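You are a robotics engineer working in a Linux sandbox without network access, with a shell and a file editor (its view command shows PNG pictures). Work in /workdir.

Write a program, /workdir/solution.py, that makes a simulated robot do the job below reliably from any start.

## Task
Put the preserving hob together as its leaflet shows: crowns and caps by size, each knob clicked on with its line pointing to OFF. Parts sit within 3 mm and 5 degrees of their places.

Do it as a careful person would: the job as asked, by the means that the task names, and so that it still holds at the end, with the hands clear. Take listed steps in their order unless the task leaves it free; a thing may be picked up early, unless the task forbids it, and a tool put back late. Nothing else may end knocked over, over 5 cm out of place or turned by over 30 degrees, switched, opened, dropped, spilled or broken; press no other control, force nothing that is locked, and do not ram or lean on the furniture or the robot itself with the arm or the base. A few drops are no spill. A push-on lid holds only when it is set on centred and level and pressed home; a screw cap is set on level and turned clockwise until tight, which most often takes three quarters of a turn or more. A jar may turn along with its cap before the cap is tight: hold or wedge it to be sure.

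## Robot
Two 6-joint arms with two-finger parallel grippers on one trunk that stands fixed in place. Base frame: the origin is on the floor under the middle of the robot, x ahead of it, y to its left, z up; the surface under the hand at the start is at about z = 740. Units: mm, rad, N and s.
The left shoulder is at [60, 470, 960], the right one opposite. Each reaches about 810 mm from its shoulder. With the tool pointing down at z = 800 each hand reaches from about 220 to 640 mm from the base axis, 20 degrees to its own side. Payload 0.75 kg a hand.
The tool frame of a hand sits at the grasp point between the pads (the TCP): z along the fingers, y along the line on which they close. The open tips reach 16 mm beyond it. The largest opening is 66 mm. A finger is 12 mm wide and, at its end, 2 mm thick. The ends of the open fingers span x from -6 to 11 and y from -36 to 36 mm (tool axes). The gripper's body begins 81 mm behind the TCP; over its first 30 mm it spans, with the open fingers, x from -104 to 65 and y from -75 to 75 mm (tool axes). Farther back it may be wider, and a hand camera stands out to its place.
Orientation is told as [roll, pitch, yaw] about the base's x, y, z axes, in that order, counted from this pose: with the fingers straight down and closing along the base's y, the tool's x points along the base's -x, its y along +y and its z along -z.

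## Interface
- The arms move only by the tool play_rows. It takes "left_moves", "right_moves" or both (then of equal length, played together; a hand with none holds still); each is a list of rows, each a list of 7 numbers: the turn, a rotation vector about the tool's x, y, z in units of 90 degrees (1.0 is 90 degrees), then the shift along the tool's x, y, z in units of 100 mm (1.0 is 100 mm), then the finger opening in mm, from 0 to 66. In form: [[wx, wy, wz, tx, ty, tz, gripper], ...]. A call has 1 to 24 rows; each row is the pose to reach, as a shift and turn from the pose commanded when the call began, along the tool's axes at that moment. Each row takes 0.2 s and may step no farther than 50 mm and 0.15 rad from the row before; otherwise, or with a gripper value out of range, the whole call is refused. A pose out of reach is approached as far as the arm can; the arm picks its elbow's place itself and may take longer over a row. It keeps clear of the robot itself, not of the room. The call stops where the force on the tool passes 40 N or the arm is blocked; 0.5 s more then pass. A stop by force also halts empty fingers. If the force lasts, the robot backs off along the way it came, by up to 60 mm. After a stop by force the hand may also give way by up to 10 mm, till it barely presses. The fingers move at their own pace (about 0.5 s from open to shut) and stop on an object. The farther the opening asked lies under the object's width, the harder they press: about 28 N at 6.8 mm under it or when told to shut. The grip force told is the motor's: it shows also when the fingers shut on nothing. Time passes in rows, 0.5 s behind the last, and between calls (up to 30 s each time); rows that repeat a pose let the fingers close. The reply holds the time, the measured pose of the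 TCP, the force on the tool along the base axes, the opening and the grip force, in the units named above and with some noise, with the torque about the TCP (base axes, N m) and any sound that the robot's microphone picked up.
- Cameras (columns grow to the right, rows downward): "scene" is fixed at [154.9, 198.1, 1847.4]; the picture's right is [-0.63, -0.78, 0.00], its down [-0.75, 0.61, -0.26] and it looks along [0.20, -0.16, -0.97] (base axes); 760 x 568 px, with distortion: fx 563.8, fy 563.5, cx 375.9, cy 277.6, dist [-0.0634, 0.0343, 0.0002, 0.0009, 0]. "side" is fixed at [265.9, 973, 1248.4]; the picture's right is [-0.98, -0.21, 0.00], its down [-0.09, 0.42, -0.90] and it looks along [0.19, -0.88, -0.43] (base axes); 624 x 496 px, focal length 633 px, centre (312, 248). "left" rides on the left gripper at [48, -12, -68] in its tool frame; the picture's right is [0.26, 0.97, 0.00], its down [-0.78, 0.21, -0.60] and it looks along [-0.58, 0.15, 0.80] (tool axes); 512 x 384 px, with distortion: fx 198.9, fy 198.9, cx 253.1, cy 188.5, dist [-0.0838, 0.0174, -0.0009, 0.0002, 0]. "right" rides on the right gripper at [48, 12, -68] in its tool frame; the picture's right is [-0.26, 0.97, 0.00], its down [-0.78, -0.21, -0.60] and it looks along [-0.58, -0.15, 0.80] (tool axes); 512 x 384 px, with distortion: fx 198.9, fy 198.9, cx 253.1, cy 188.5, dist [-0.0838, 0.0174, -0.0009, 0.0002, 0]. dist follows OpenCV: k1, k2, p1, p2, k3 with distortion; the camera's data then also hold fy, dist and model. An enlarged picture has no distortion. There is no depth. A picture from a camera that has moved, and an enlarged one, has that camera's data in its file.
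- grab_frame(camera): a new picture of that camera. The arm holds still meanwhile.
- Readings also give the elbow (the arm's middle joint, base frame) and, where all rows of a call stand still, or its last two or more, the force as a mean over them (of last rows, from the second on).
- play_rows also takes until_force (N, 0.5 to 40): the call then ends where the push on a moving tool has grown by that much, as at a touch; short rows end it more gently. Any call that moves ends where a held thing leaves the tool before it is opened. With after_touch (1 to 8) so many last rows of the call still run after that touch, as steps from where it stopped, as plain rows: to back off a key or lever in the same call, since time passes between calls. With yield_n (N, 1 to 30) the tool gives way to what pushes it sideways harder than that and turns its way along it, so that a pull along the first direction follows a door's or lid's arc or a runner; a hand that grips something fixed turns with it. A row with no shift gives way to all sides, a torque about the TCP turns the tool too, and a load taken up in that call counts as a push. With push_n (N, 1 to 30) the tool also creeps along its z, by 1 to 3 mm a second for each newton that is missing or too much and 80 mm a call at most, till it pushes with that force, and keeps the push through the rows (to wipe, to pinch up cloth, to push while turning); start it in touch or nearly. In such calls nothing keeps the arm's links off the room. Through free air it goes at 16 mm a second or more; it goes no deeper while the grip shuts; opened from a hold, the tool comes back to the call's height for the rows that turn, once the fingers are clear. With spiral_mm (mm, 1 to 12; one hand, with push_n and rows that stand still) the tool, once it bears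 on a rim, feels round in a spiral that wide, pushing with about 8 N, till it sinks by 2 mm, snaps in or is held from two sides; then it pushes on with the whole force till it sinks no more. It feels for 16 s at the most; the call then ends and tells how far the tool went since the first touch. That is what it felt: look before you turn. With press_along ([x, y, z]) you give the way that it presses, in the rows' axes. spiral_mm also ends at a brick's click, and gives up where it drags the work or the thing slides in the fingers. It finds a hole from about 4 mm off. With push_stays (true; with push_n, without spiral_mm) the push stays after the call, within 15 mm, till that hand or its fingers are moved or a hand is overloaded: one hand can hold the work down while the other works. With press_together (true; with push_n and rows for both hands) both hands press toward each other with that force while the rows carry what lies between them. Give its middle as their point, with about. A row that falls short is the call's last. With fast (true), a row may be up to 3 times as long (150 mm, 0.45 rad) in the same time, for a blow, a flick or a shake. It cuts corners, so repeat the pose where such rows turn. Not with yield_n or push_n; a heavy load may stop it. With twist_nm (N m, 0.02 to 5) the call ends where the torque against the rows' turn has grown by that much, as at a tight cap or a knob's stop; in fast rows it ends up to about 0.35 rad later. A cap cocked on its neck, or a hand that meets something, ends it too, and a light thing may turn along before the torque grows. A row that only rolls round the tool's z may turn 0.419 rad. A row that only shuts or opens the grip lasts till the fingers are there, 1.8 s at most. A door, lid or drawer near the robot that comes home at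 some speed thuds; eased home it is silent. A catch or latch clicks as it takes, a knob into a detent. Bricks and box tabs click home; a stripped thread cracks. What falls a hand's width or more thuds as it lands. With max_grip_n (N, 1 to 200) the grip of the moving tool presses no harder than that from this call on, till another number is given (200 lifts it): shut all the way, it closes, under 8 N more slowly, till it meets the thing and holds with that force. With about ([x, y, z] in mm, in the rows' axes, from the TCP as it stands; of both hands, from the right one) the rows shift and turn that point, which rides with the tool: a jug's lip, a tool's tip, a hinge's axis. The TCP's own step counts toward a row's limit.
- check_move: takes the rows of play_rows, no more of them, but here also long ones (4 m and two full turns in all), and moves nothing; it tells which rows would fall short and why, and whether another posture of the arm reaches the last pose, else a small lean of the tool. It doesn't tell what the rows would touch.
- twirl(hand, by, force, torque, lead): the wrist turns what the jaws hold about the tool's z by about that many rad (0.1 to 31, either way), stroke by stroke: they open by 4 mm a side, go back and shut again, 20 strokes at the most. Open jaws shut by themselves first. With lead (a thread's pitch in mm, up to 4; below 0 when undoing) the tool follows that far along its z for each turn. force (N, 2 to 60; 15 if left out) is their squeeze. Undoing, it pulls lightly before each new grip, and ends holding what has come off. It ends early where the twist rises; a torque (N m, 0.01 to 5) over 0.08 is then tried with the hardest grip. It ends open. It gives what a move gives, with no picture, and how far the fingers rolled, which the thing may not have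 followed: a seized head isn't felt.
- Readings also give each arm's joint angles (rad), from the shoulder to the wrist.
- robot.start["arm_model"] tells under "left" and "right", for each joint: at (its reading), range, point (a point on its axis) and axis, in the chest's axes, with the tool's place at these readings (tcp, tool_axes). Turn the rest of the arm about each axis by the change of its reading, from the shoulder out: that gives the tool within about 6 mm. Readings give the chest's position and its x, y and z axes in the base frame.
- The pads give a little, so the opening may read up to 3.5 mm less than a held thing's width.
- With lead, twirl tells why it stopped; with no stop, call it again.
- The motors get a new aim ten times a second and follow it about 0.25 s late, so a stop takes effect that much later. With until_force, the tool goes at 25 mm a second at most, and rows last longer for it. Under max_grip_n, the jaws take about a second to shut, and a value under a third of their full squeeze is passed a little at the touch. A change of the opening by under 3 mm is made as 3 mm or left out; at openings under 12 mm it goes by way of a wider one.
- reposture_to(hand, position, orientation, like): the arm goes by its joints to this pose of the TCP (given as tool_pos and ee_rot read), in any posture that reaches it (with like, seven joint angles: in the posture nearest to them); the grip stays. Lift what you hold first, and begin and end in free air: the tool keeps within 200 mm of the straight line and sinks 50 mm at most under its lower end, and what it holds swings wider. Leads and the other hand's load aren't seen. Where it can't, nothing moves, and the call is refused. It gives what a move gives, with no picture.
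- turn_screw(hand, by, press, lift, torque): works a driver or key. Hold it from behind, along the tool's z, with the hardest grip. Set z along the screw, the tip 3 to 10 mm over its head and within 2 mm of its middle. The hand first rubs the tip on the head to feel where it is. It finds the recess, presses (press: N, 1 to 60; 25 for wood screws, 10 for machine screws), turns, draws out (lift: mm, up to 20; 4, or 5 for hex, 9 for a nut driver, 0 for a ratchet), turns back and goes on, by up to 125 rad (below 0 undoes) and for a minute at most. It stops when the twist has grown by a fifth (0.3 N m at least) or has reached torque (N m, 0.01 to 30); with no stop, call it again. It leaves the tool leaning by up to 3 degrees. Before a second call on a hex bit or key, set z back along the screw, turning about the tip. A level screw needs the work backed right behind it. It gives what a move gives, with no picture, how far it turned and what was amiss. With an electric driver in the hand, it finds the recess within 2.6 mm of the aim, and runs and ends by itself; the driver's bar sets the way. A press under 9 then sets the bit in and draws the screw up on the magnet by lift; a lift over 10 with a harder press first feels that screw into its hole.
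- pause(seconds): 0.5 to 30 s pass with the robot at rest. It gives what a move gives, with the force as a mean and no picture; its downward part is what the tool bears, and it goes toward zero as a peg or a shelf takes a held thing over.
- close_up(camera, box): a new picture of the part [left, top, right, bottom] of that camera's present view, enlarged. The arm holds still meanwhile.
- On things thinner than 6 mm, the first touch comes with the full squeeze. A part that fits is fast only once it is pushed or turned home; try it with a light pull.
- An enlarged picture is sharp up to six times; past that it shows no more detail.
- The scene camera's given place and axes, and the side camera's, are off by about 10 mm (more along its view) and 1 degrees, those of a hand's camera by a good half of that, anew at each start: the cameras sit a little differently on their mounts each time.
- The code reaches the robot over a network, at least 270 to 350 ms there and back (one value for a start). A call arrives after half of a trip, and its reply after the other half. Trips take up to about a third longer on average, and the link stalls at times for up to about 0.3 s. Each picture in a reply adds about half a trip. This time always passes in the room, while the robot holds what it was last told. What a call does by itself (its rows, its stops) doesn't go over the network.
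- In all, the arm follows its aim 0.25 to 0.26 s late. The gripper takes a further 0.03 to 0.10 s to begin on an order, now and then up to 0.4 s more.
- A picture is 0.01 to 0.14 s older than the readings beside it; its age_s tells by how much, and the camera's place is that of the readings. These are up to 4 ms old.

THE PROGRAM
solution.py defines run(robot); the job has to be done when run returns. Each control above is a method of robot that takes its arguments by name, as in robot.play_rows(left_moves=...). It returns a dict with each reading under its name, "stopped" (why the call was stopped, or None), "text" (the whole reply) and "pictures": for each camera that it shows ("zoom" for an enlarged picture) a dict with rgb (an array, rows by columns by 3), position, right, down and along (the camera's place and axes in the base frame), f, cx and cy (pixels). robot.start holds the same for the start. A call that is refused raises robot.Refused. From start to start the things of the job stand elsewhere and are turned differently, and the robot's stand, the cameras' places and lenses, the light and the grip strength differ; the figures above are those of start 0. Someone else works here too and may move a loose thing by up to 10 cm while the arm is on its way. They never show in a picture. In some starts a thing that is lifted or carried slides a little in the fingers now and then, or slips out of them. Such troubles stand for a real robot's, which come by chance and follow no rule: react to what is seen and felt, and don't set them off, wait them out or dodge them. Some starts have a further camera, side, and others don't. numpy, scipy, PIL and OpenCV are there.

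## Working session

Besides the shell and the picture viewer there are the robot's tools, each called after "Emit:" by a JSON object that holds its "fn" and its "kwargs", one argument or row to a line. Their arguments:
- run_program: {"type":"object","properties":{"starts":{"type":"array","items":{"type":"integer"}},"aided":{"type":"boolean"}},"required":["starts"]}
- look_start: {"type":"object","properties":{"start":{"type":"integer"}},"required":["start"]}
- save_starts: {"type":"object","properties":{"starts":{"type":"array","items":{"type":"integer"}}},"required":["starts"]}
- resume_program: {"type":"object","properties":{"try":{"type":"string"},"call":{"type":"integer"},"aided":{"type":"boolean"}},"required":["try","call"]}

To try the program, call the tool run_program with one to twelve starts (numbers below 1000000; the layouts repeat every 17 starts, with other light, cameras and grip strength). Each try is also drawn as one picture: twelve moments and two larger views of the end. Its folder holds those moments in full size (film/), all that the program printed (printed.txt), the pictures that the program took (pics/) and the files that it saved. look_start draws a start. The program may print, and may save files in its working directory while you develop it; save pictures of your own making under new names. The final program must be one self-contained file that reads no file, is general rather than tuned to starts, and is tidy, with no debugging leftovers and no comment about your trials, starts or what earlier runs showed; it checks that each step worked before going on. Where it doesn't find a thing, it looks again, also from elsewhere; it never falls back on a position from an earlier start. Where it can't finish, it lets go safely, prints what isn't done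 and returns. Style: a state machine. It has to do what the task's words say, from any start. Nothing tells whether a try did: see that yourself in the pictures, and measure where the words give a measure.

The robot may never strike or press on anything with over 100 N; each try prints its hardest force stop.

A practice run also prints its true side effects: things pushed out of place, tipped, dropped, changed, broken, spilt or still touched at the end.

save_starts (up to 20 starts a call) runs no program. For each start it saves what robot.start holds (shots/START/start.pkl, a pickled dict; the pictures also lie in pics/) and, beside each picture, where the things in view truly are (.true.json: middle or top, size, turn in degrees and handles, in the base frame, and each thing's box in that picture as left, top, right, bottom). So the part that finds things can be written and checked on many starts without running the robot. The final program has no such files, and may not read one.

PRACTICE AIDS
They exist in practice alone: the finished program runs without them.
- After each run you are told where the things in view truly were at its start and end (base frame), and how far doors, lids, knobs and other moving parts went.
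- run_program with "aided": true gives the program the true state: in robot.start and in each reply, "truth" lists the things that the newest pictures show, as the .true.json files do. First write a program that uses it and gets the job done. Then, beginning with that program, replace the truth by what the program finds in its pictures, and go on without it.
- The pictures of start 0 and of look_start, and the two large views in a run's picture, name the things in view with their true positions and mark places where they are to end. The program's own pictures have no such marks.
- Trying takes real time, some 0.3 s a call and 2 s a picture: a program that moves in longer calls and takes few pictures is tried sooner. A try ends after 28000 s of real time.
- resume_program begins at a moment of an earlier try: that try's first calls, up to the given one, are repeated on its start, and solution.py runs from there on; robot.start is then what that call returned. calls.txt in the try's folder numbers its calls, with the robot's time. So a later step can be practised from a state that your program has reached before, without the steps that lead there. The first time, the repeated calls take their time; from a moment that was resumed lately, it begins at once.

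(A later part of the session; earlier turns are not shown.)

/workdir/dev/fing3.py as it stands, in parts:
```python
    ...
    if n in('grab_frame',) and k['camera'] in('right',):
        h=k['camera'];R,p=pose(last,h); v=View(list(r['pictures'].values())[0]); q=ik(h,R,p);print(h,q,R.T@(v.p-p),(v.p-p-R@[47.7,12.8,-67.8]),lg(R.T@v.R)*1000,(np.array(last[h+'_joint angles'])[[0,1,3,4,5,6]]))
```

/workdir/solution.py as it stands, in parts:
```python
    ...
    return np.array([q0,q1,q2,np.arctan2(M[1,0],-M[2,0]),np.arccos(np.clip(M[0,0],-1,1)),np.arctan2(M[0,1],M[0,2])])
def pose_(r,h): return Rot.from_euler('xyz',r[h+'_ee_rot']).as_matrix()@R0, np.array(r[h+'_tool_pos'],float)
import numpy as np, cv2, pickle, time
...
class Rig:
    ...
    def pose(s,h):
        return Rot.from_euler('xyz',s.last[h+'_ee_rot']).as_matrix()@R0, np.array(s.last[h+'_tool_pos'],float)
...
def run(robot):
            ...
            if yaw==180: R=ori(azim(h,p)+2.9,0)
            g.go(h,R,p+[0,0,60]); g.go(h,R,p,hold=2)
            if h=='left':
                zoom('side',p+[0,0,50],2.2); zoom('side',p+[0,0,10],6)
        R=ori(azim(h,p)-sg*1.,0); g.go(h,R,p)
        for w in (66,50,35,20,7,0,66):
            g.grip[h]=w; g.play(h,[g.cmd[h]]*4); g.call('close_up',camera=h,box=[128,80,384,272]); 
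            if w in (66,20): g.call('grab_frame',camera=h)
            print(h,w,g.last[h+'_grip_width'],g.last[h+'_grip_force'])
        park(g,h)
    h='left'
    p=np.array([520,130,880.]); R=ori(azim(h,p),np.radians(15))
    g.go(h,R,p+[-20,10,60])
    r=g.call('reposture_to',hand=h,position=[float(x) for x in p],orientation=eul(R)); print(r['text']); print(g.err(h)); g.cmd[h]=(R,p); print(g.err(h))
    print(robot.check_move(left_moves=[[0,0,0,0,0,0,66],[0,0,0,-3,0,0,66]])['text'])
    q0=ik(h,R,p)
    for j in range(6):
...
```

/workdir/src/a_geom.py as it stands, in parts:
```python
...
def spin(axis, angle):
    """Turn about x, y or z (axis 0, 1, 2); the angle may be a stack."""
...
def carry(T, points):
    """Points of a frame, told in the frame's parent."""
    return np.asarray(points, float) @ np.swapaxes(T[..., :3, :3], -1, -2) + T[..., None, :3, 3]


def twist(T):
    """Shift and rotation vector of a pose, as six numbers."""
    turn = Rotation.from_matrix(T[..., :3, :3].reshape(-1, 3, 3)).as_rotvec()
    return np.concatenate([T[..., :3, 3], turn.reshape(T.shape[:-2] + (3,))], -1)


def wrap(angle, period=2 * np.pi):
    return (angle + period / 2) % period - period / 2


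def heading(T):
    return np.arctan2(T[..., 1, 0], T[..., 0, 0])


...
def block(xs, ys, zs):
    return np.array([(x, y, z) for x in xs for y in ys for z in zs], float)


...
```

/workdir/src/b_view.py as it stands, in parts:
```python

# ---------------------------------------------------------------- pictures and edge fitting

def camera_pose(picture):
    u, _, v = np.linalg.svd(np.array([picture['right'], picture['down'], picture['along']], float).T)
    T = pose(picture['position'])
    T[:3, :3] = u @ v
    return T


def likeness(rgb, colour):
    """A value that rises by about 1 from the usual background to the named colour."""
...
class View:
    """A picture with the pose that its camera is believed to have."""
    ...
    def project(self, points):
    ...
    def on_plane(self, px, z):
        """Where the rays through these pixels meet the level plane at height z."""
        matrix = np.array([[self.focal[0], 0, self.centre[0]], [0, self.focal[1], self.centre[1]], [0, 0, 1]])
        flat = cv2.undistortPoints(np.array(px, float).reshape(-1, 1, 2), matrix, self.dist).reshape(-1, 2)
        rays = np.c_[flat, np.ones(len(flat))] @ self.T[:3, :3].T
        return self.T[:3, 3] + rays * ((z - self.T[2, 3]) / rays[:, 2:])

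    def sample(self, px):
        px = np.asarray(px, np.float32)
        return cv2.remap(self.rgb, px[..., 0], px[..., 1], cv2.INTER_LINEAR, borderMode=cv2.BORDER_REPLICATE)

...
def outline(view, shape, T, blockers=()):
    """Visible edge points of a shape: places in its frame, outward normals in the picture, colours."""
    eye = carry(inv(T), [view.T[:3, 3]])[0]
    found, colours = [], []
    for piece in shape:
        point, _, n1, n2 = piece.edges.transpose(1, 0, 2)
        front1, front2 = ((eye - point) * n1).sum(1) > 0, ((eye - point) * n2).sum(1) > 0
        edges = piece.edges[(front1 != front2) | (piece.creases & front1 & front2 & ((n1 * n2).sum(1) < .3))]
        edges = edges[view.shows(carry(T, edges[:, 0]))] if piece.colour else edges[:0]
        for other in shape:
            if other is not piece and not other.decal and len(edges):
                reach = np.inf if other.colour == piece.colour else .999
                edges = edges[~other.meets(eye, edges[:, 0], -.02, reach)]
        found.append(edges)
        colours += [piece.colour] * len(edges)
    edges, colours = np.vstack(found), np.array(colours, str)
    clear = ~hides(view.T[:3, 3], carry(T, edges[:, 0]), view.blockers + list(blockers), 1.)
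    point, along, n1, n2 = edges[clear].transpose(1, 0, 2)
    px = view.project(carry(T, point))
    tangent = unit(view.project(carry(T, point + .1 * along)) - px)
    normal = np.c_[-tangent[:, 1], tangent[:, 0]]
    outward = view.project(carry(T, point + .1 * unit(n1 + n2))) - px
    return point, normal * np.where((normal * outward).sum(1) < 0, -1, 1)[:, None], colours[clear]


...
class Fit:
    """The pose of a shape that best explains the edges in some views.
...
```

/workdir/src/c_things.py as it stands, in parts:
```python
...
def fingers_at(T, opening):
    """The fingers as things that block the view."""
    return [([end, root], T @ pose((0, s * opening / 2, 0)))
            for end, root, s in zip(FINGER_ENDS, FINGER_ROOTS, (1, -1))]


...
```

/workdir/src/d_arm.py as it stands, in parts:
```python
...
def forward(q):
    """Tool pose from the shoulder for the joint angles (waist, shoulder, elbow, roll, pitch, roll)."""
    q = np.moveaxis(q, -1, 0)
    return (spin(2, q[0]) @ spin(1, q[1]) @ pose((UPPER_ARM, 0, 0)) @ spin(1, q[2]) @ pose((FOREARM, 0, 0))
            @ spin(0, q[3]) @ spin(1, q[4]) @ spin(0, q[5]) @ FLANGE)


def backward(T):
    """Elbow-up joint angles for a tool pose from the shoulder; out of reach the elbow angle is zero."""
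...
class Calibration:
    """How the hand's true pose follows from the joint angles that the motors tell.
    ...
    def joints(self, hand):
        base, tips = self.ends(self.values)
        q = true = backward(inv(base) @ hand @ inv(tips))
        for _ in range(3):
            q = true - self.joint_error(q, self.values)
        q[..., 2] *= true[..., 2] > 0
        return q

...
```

View /workdir/v/a.png

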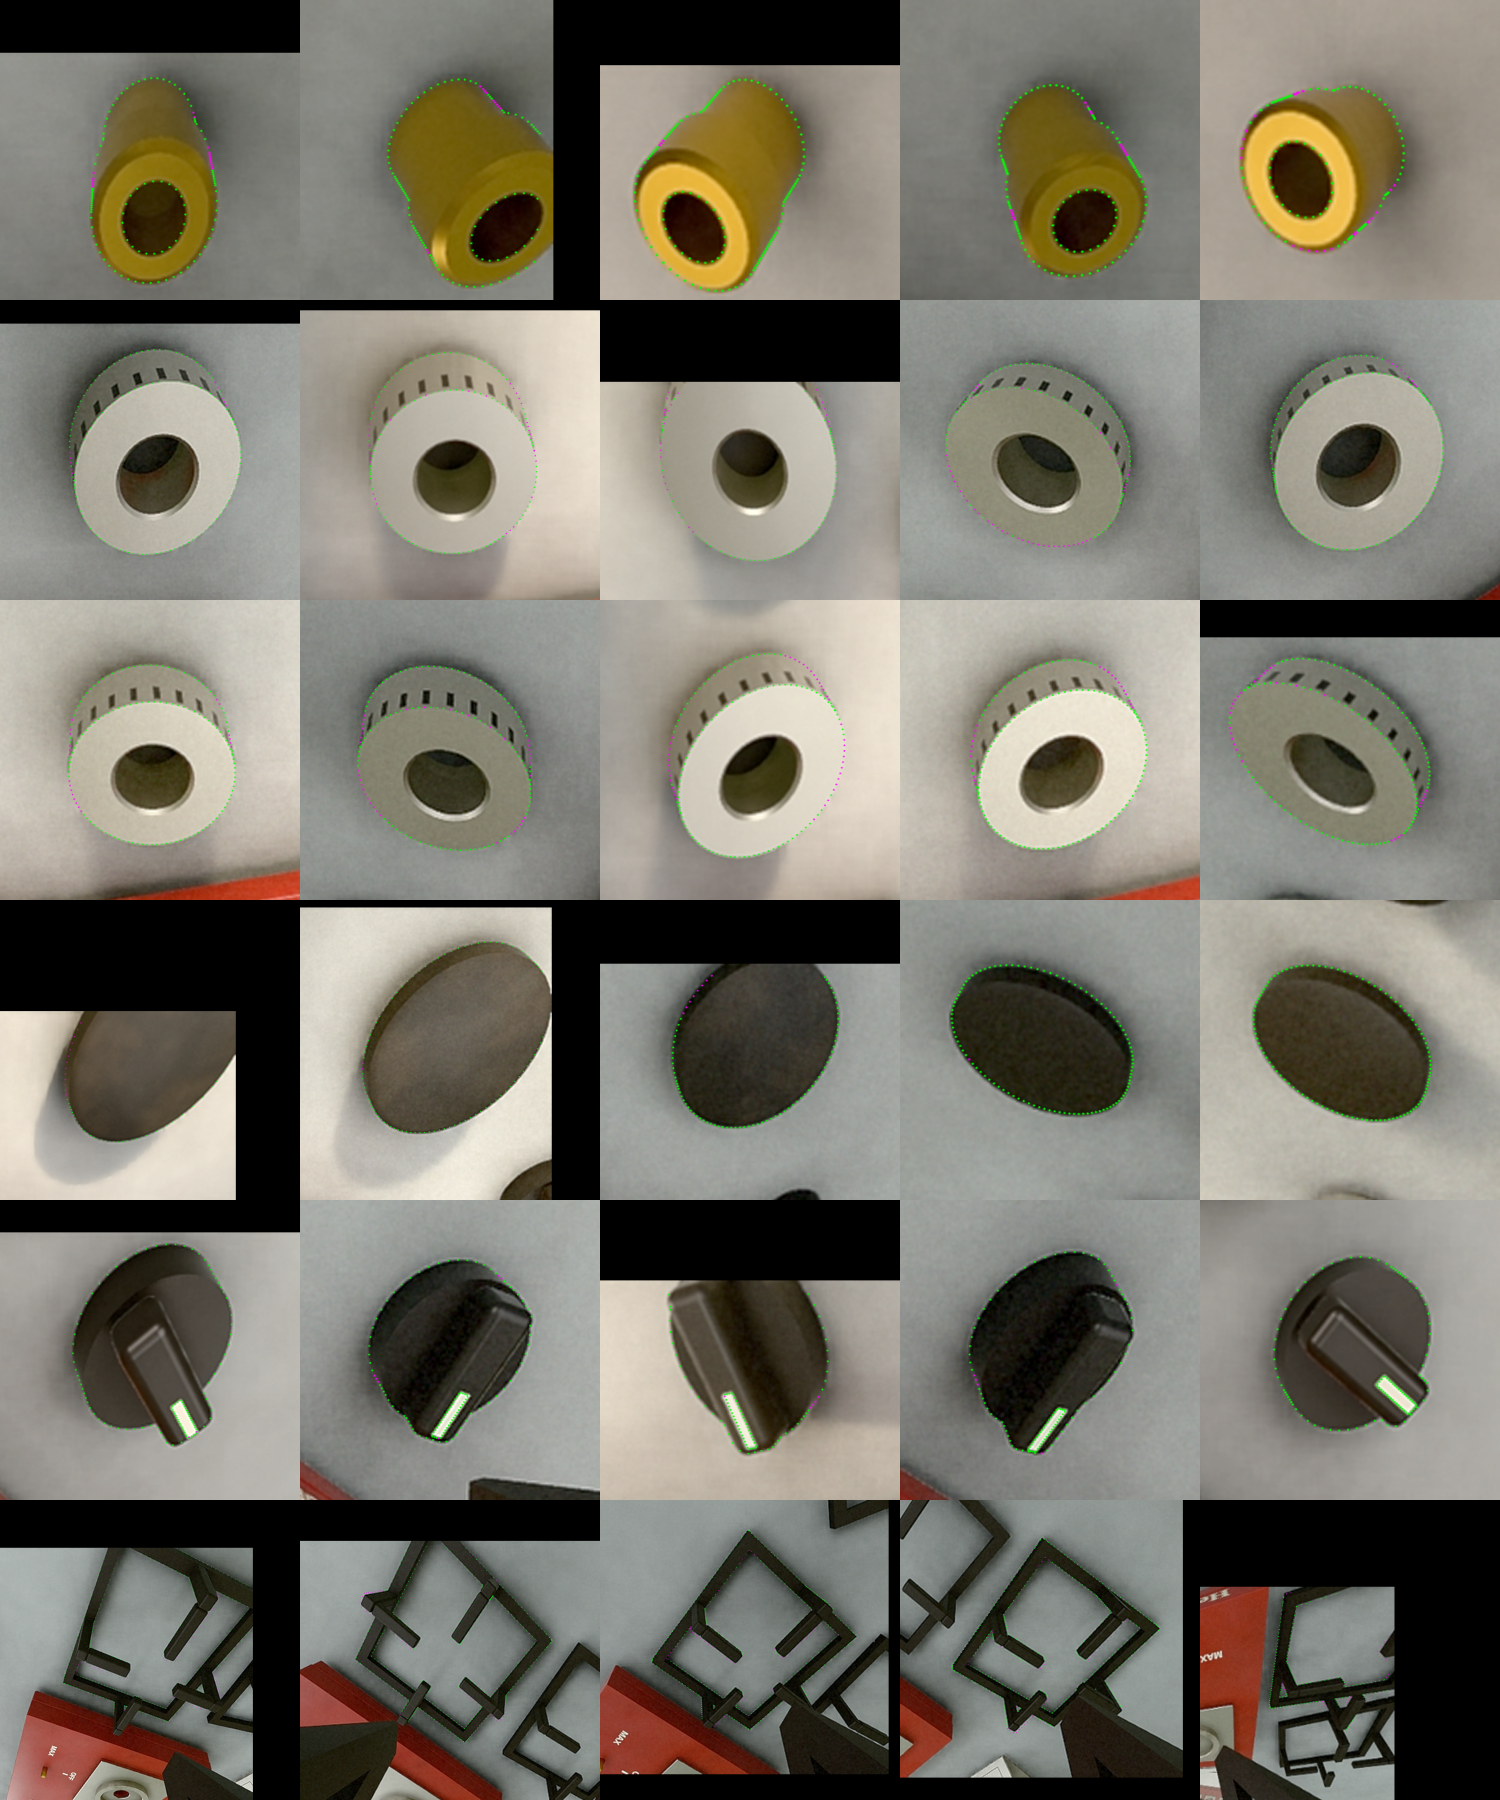

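```bash
cd /workdir/src; python3 - <<'E'
s=open('b_view.py').read()
s=s.replace("reach = np.inf if other.colour == piece.colour else .999","reach = np.inf if other.colour == piece.colour and not piece.decal else .999")
open('b_view.py','w').write(s)
E
cat > e_scene.py <<'E'


# ---------------------------------------------------------------- the scene camera

WORK_AREA = np.array([(215., -580.), (860., 670.)])      # corners of the part of the table that is searched
MAP_SCALE = 1.4                                          # pixels per mm of the view from straight above


def zoom_box(picture, centre, factor):
    """The box about a pixel that enlarges the picture by a factor."""
    size = np.array(picture['rgb'].shape[1::-1])
    half = size / factor / 2
    centre = np.clip(centre, half, size - half)
    return [int(v) for v in np.r_[centre - half, centre + half].round()]


def level(T, z):
    """The pose set upright at a height."""
    return pose((*T[:2, 3], z), (0, 0, heading(T)))


def rough_hob(view):
    """The hob's pose from the red patch of its size, or None."""
    red = cv2.morphologyEx((likeness(view.rgb, 'red') > .45).astype(np.uint8), cv2.MORPH_OPEN, np.ones((3, 3)))
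    best, least = None, 90.
    for contour in cv2.findContours(red, cv2.RETR_EXTERNAL, cv2.CHAIN_APPROX_NONE)[0]:
        if len(contour) > 100:
            rim = view.on_plane(contour[:, 0], TABLE + .7 * DECK)[:, :2]
            centre, size, angle = cv2.minAreaRect(rim.astype(np.float32))
            misfit = abs(min(size) - 205) + abs(max(size) - 395)
            if misfit < least and (WORK_AREA[0] < centre).all() and (centre < WORK_AREA[1]).all():
                yaw = wrap(np.radians(angle + 90 * (size[0] > size[1])), np.pi)
                best, least = pose((*centre, TABLE), (0, 0, yaw)), misfit
    return best


def from_above(views):
    """Join views of one camera into a picture that looks straight down on the work area."""
    eye = views[0].T[:3, 3]
    width, height = ((WORK_AREA[1] - WORK_AREA[0])[::-1] * MAP_SCALE).astype(int)
    rows, columns = np.mgrid[:height, :width].astype(np.float32)
    points = np.stack([WORK_AREA[1, 0] - rows / MAP_SCALE, WORK_AREA[1, 1] - columns / MAP_SCALE,
                       np.full_like(rows, TABLE)], -1)
    rgb = views[0].sample(views[0].project(points))
    for view in views[1:]:
        px = view.project(points)
        inside = ((px > 2) & (px < view.size - 3)).all(-1)
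        rgb[inside] = view.sample(px)[inside]
    T = pose(eye)
    T[:3, :3] = [[0, -1, 0], [-1, 0, 0], [0, 0, -1]]
    cy, cx = (WORK_AREA[1] - eye[:2]) * MAP_SCALE + .5
    return View({'rgb': rgb, 'f': MAP_SCALE * (eye[2] - TABLE), 'cx': cx, 'cy': cy}, T)


class SceneCamera:
    """The fixed camera, set right against the hob."""

    def __init__(self, robot):
        self.robot = robot
        self.T = camera_pose(robot.start['pictures']['scene'])

    def whole(self):
        self.frame = self.robot.grab_frame(camera='scene')['pictures']['scene']
        return View(self.frame, self.T)

    def enlarged(self, px, factor):
        reply = self.robot.close_up(camera='scene', box=zoom_box(self.frame, px, factor))
        return View(reply['pictures']['zoom'], self.T)

    def near(self, point, factor):
        return self.enlarged(View(self.frame, self.T).project(np.asarray(point)), factor)

    def calibrate(self):
        """Find the hob and correct the camera's pose so that the hob stands on the table. None if not seen."""
        whole = self.whole()
        guess = rough_hob(whole)
        if guess is None:
            return None
        spread = np.r_[25, 25, 35, [.025] * 3]
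        fit = Fit([whole], HOB, guess, spread, (25, 15, 8, 4, 2), self.T)
        views = [self.near(point, 4) for point in carry(fit.T, [(0, -110, DECK), (0, 110, DECK)])]
        fit = Fit(views, HOB, guess, spread, (5, 3, 1.5, .8, .5), self.T, begin=fit.T)
        if fit.share < .5:
            return None
        hob = level(fit.T, TABLE)
        self.T = hob @ inv(fit.T) @ self.T
        return hob

    def overview(self):
        """A sharp picture of the work area from straight above."""
        whole = self.whole()
        xs, ys = (np.linspace(low + 20, high - 60, 25) for low, high in WORK_AREA.T)
        px = whole.project(block(xs, ys, (TABLE,)))
        px = px[((px > 0) & (px < whole.size)).all(1)]
        step = whole.size / 3 - 8
        cells = np.unique(((px - px.min(0)) // step), axis=0)
        return from_above([whole] + [self.enlarged(px.min(0) + (cell + .5) * step, 3) for cell in cells])
E
cat > f_move.py <<'E'


# ---------------------------------------------------------------- moving an arm

OPEN = 66.
FULL_REACH = 596.                                        # shoulder to wrist, with the elbow still a little bent
WRIST_BEHIND = WRIST + TIPS[2, 3]                        # from the fingertips to the wrist


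def hand_pose(position, yaw, tilt):
    """The hand facing along yaw, its fingers tilted forward from straight down."""
    return pose(position) @ spin(2, yaw) @ spin(1, -np.asarray(tilt)) @ DOWN


def sweep(side, start, end, count):
    """Hand poses that swing the wrist about the shoulder while the fingertips change height evenly."""
    shoulder = SHOULDERS[side]

    def polar(T):
        x, y, _ = T[:3, 3] - WRIST_BEHIND * T[:3, 2] - shoulder
        bearing = np.arctan2(y, x)
        angles = Rotation.from_matrix((spin(2, -bearing) @ T @ DOWN)[:3, :3]).as_euler('xyz')
        return np.r_[bearing, np.hypot(x, y), T[2, 3], angles]

    bearing, radius, z, roll, pitch, yaw = np.linspace(polar(start), polar(end), count).T
    path = spin(2, bearing + yaw) @ spin(1, pitch) @ spin(0, roll) @ DOWN
    wrist = shoulder + np.c_[radius * np.cos(bearing), radius * np.sin(bearing), 0 * z]
    path[:, :3, 3] = wrist + WRIST_BEHIND * path[:, :3, 2]
    path[:, 2, 3] = z
    return path


def straight(start, end, count):
    change = twist(inv(start) @ end) * np.linspace(0, 1, count)[:, None]
    return start @ pose(change[:, :3], change[:, 3:])


def within_reach(side, path):
    """The hand poses, drawn in towards the shoulder where the arm would be stretched."""
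    wrist = path[:, :3, 3] - WRIST_BEHIND * path[:, :3, 2] - SHOULDERS[side]
    room = np.sqrt(FULL_REACH ** 2 - wrist[:, 2] ** 2) / np.linalg.norm(wrist[:, :2], axis=1)
    return pose(wrist * (1, 1, 0) * np.minimum(room - 1, 0)[:, None]) @ path


class Arm:
    """One arm: its commanded pose, its readings and its camera."""

    FRICTION = np.array([.003, .012, .005, .001, .001, .004])     # how far each joint trails its command
    SAG = np.array([0, .02, .008, 0, .002, 0])

    def __init__(self, robot, side):
        self.robot, self.side = robot, side
        self.calibration = Calibration(side)
        self.mount = MOUNTS[side]
        self.reply = robot.start
        self.command = self.reading()
        self.opening = OPEN
        self.sag = self.SAG.copy()
        self.trend = np.zeros(6)
        self.camera_offsets = []
        self.synced = False

    def reading(self):
        roll, pitch, yaw = self.reply[self.side + '_ee_rot']
        return pose(self.reply[self.side + '_tool_pos']) @ spin(2, yaw) @ spin(1, pitch) @ spin(0, roll) @ DOWN

    def angles(self, tool):
        return backward(inv(self.calibration.shoulder) @ tool)

    def hand(self):
        return self.calibration.hand(self.angles(self.reading()))

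    def width(self):
        return self.reply[self.side + '_grip_width']

    def play(self, tools, **options):
        """Command the tool poses row by row. False if the robot stopped the move."""
        for first in range(0, len(tools), 24):
            rows = twist(inv(self.command) @ np.array(tools[first:first + 24]))
            moves = [[*(row[3:] * 2 / np.pi).tolist(), *(row[:3] / 100).tolist(), float(self.opening)] for row in rows]
            self.reply = self.robot.play_rows(**{self.side + '_moves': moves}, **options)
            if self.reply['stopped']:
                self.command, self.synced = self.reading(), False
                return False
            self.command = tools[first:first + 24][-1]
        return True

    def sync(self):
        """Make the commanded pose known again; the hand has to be in free air."""
        self.command = pose(3 * UP) @ self.reading()
        angles = Rotation.from_matrix((self.command @ DOWN)[:3, :3]).as_euler('xyz')
        self.reply = self.robot.reposture_to(
            hand=self.side, position=self.command[:3, 3].tolist(), orientation=angles.tolist(),
            like=[float(a) for a in self.reply[self.side + '_joint angles']])
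        self.synced, self.trend = True, np.zeros(6)

    def follow(self, path, step=42., free=True, **options):
        """Lead the hand along a dense path of true poses, at most `step` mm a row, allowing for sag and friction."""
        q = self.calibration.joints(path)
        now = self.angles(self.reading())
        last_leg = q[-1] - q[max(0, len(q) - 1 - max(1, len(q) // 8))]
        moving = abs(q[-1] - now) > .0012
        trend = np.where(abs(last_leg) > .002, np.sign(last_leg), np.where(moving, np.sign(q[-1] - now), self.trend))
        ramp = np.linspace(0, 1, len(q))[:, None] ** .3
        lead = (self.angles(self.command) - q[0]) * (1 - ramp) + (trend * self.FRICTION - self.sag) * ramp
        aims = q + lead
        aims[:, 2] = np.maximum(aims[:, 2], .15)
        tools = self.calibration.shoulder @ forward(aims)
        change = twist(inv(tools[:-1]) @ tools[1:])
        effort = np.maximum(np.linalg.norm(change[:, :3], axis=1) / step, np.linalg.norm(change[:, 3:], axis=1) / .135)
        effort = np.r_[0, np.cumsum(effort + 1e-9)]
        pace = np.ones(int(effort[-1]) + 1) if effort[-1] < 2 else np.r_[.5, np.ones(int(effort[-1])), .5, .2]
        marks = np.cumsum(pace) / pace.sum() * effort[-1]
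        aims = np.stack([np.interp(marks, effort, column) for column in aims.T], 1)
        done = self.play(list(self.calibration.shoulder @ forward(np.vstack([aims, aims[-1]]))), **options)
        self.trend = trend
        if done and free:
            self.sag -= .8 * (q[-1] - self.angles(self.reading()))
        return done

    def shift(self, target, step=42., **options):
        """Move the hand in a straight line."""
        return self.follow(straight(self.hand(), target, 25), step, **options)

    def settle(self, target, point=(0, 0, 0), slack=(.6, .6, 1.2, .012), tries=5):
        """Bring a point of the hand to where the target pose has it, within the slack in x, y, z and yaw."""
        for _ in range(tries):
            hand = self.hand()
            miss = np.r_[carry(hand, [point])[0] - carry(target, [point])[0], heading(hand @ inv(target))]
            if (abs(miss) < slack).all():
                return True
            if not self.shift(target):
                break
        return False

    def grip(self, opening, rows=2, **options):
        self.opening = opening
        return self.play([self.command] * rows, **options)

    def view(self, picture, blockers):
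        """The view of a picture of this hand's camera, with the hand's pose and joint angles as it was taken."""
        tool = camera_pose(picture) @ inv(TIPS @ MOUNTS[self.side])
        self.camera_offsets.append(self.reading()[:3, 3] - tool[:3, 3])
        q = self.angles(pose(np.median(self.camera_offsets, axis=0)) @ tool)
        hand = self.calibration.hand(q)
        view = View(picture, hand @ self.mount, fingers_at(hand, self.width()) + list(blockers))
        view.hand, view.q, view.picture = hand, q, picture
        return view

    def look(self, blockers=()):
        return self.view(self.robot.grab_frame(camera=self.side)['pictures'][self.side], blockers)

    def look_closer(self, whole, points, blockers=()):
        """An enlarged view of the region that the points take up in the whole view."""
        px = np.clip(whole.project(points), 0, whole.size)
        factor = np.clip((whole.size / (np.ptp(px, axis=0) + 30)).min(), 1.3, 4)
        box = zoom_box(whole.picture, (px.min(0) + px.max(0)) / 2, factor)
        return self.view(self.robot.close_up(camera=self.side, box=box)['pictures']['zoom'], blockers)

    def parking(self):
        y = np.sign(SHOULDERS[self.side][1])
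        return hand_pose((40, 200 * y, 985), np.arctan2(-270 * y, -20), 0)
E
cd ../dev; cat > build.py <<'E'
import sys,glob
src=''.join(open(f).read() for f in sorted(glob.glob('/workdir/src/[a-z]_*.py')))
for f in sys.argv[1:]: src+='\n\n'+open('/workdir/dev/'+f).read()
open('/workdir/solution.py','w').write(src)
E
cat > x1.py <<'E'
import pickle,time
def run(robot):
    np.set_printoptions(suppress=True,linewidth=200,precision=1)
    arms={s:Arm(robot,s) for s in SHOULDERS}
    for a in arms.values():
        a.sync(); a.follow(sweep(a.side,a.hand(),a.parking(),80))
    cam=SceneCamera(robot); T0=cam.T; hob=cam.calibrate()
    t=time.time(); top=cam.overview()
    print(hob[:3,3],np.degrees(heading(hob)),twist(inv(T0)@cam.T)*[1,1,1,57,57,57],time.time()-t)
    truth=robot.grab_frame(camera='scene')['truth']
    pickle.dump(dict(rgb=top.rgb.round().astype(np.uint8),f=top.focal[0],cx=top.centre[0]+.5,cy=top.centre[1]+.5,T=top.T,hob=hob,truth=truth),open('top.pkl','wb'))
E
python3 build.py x1.py
```

```text
(no output)
```

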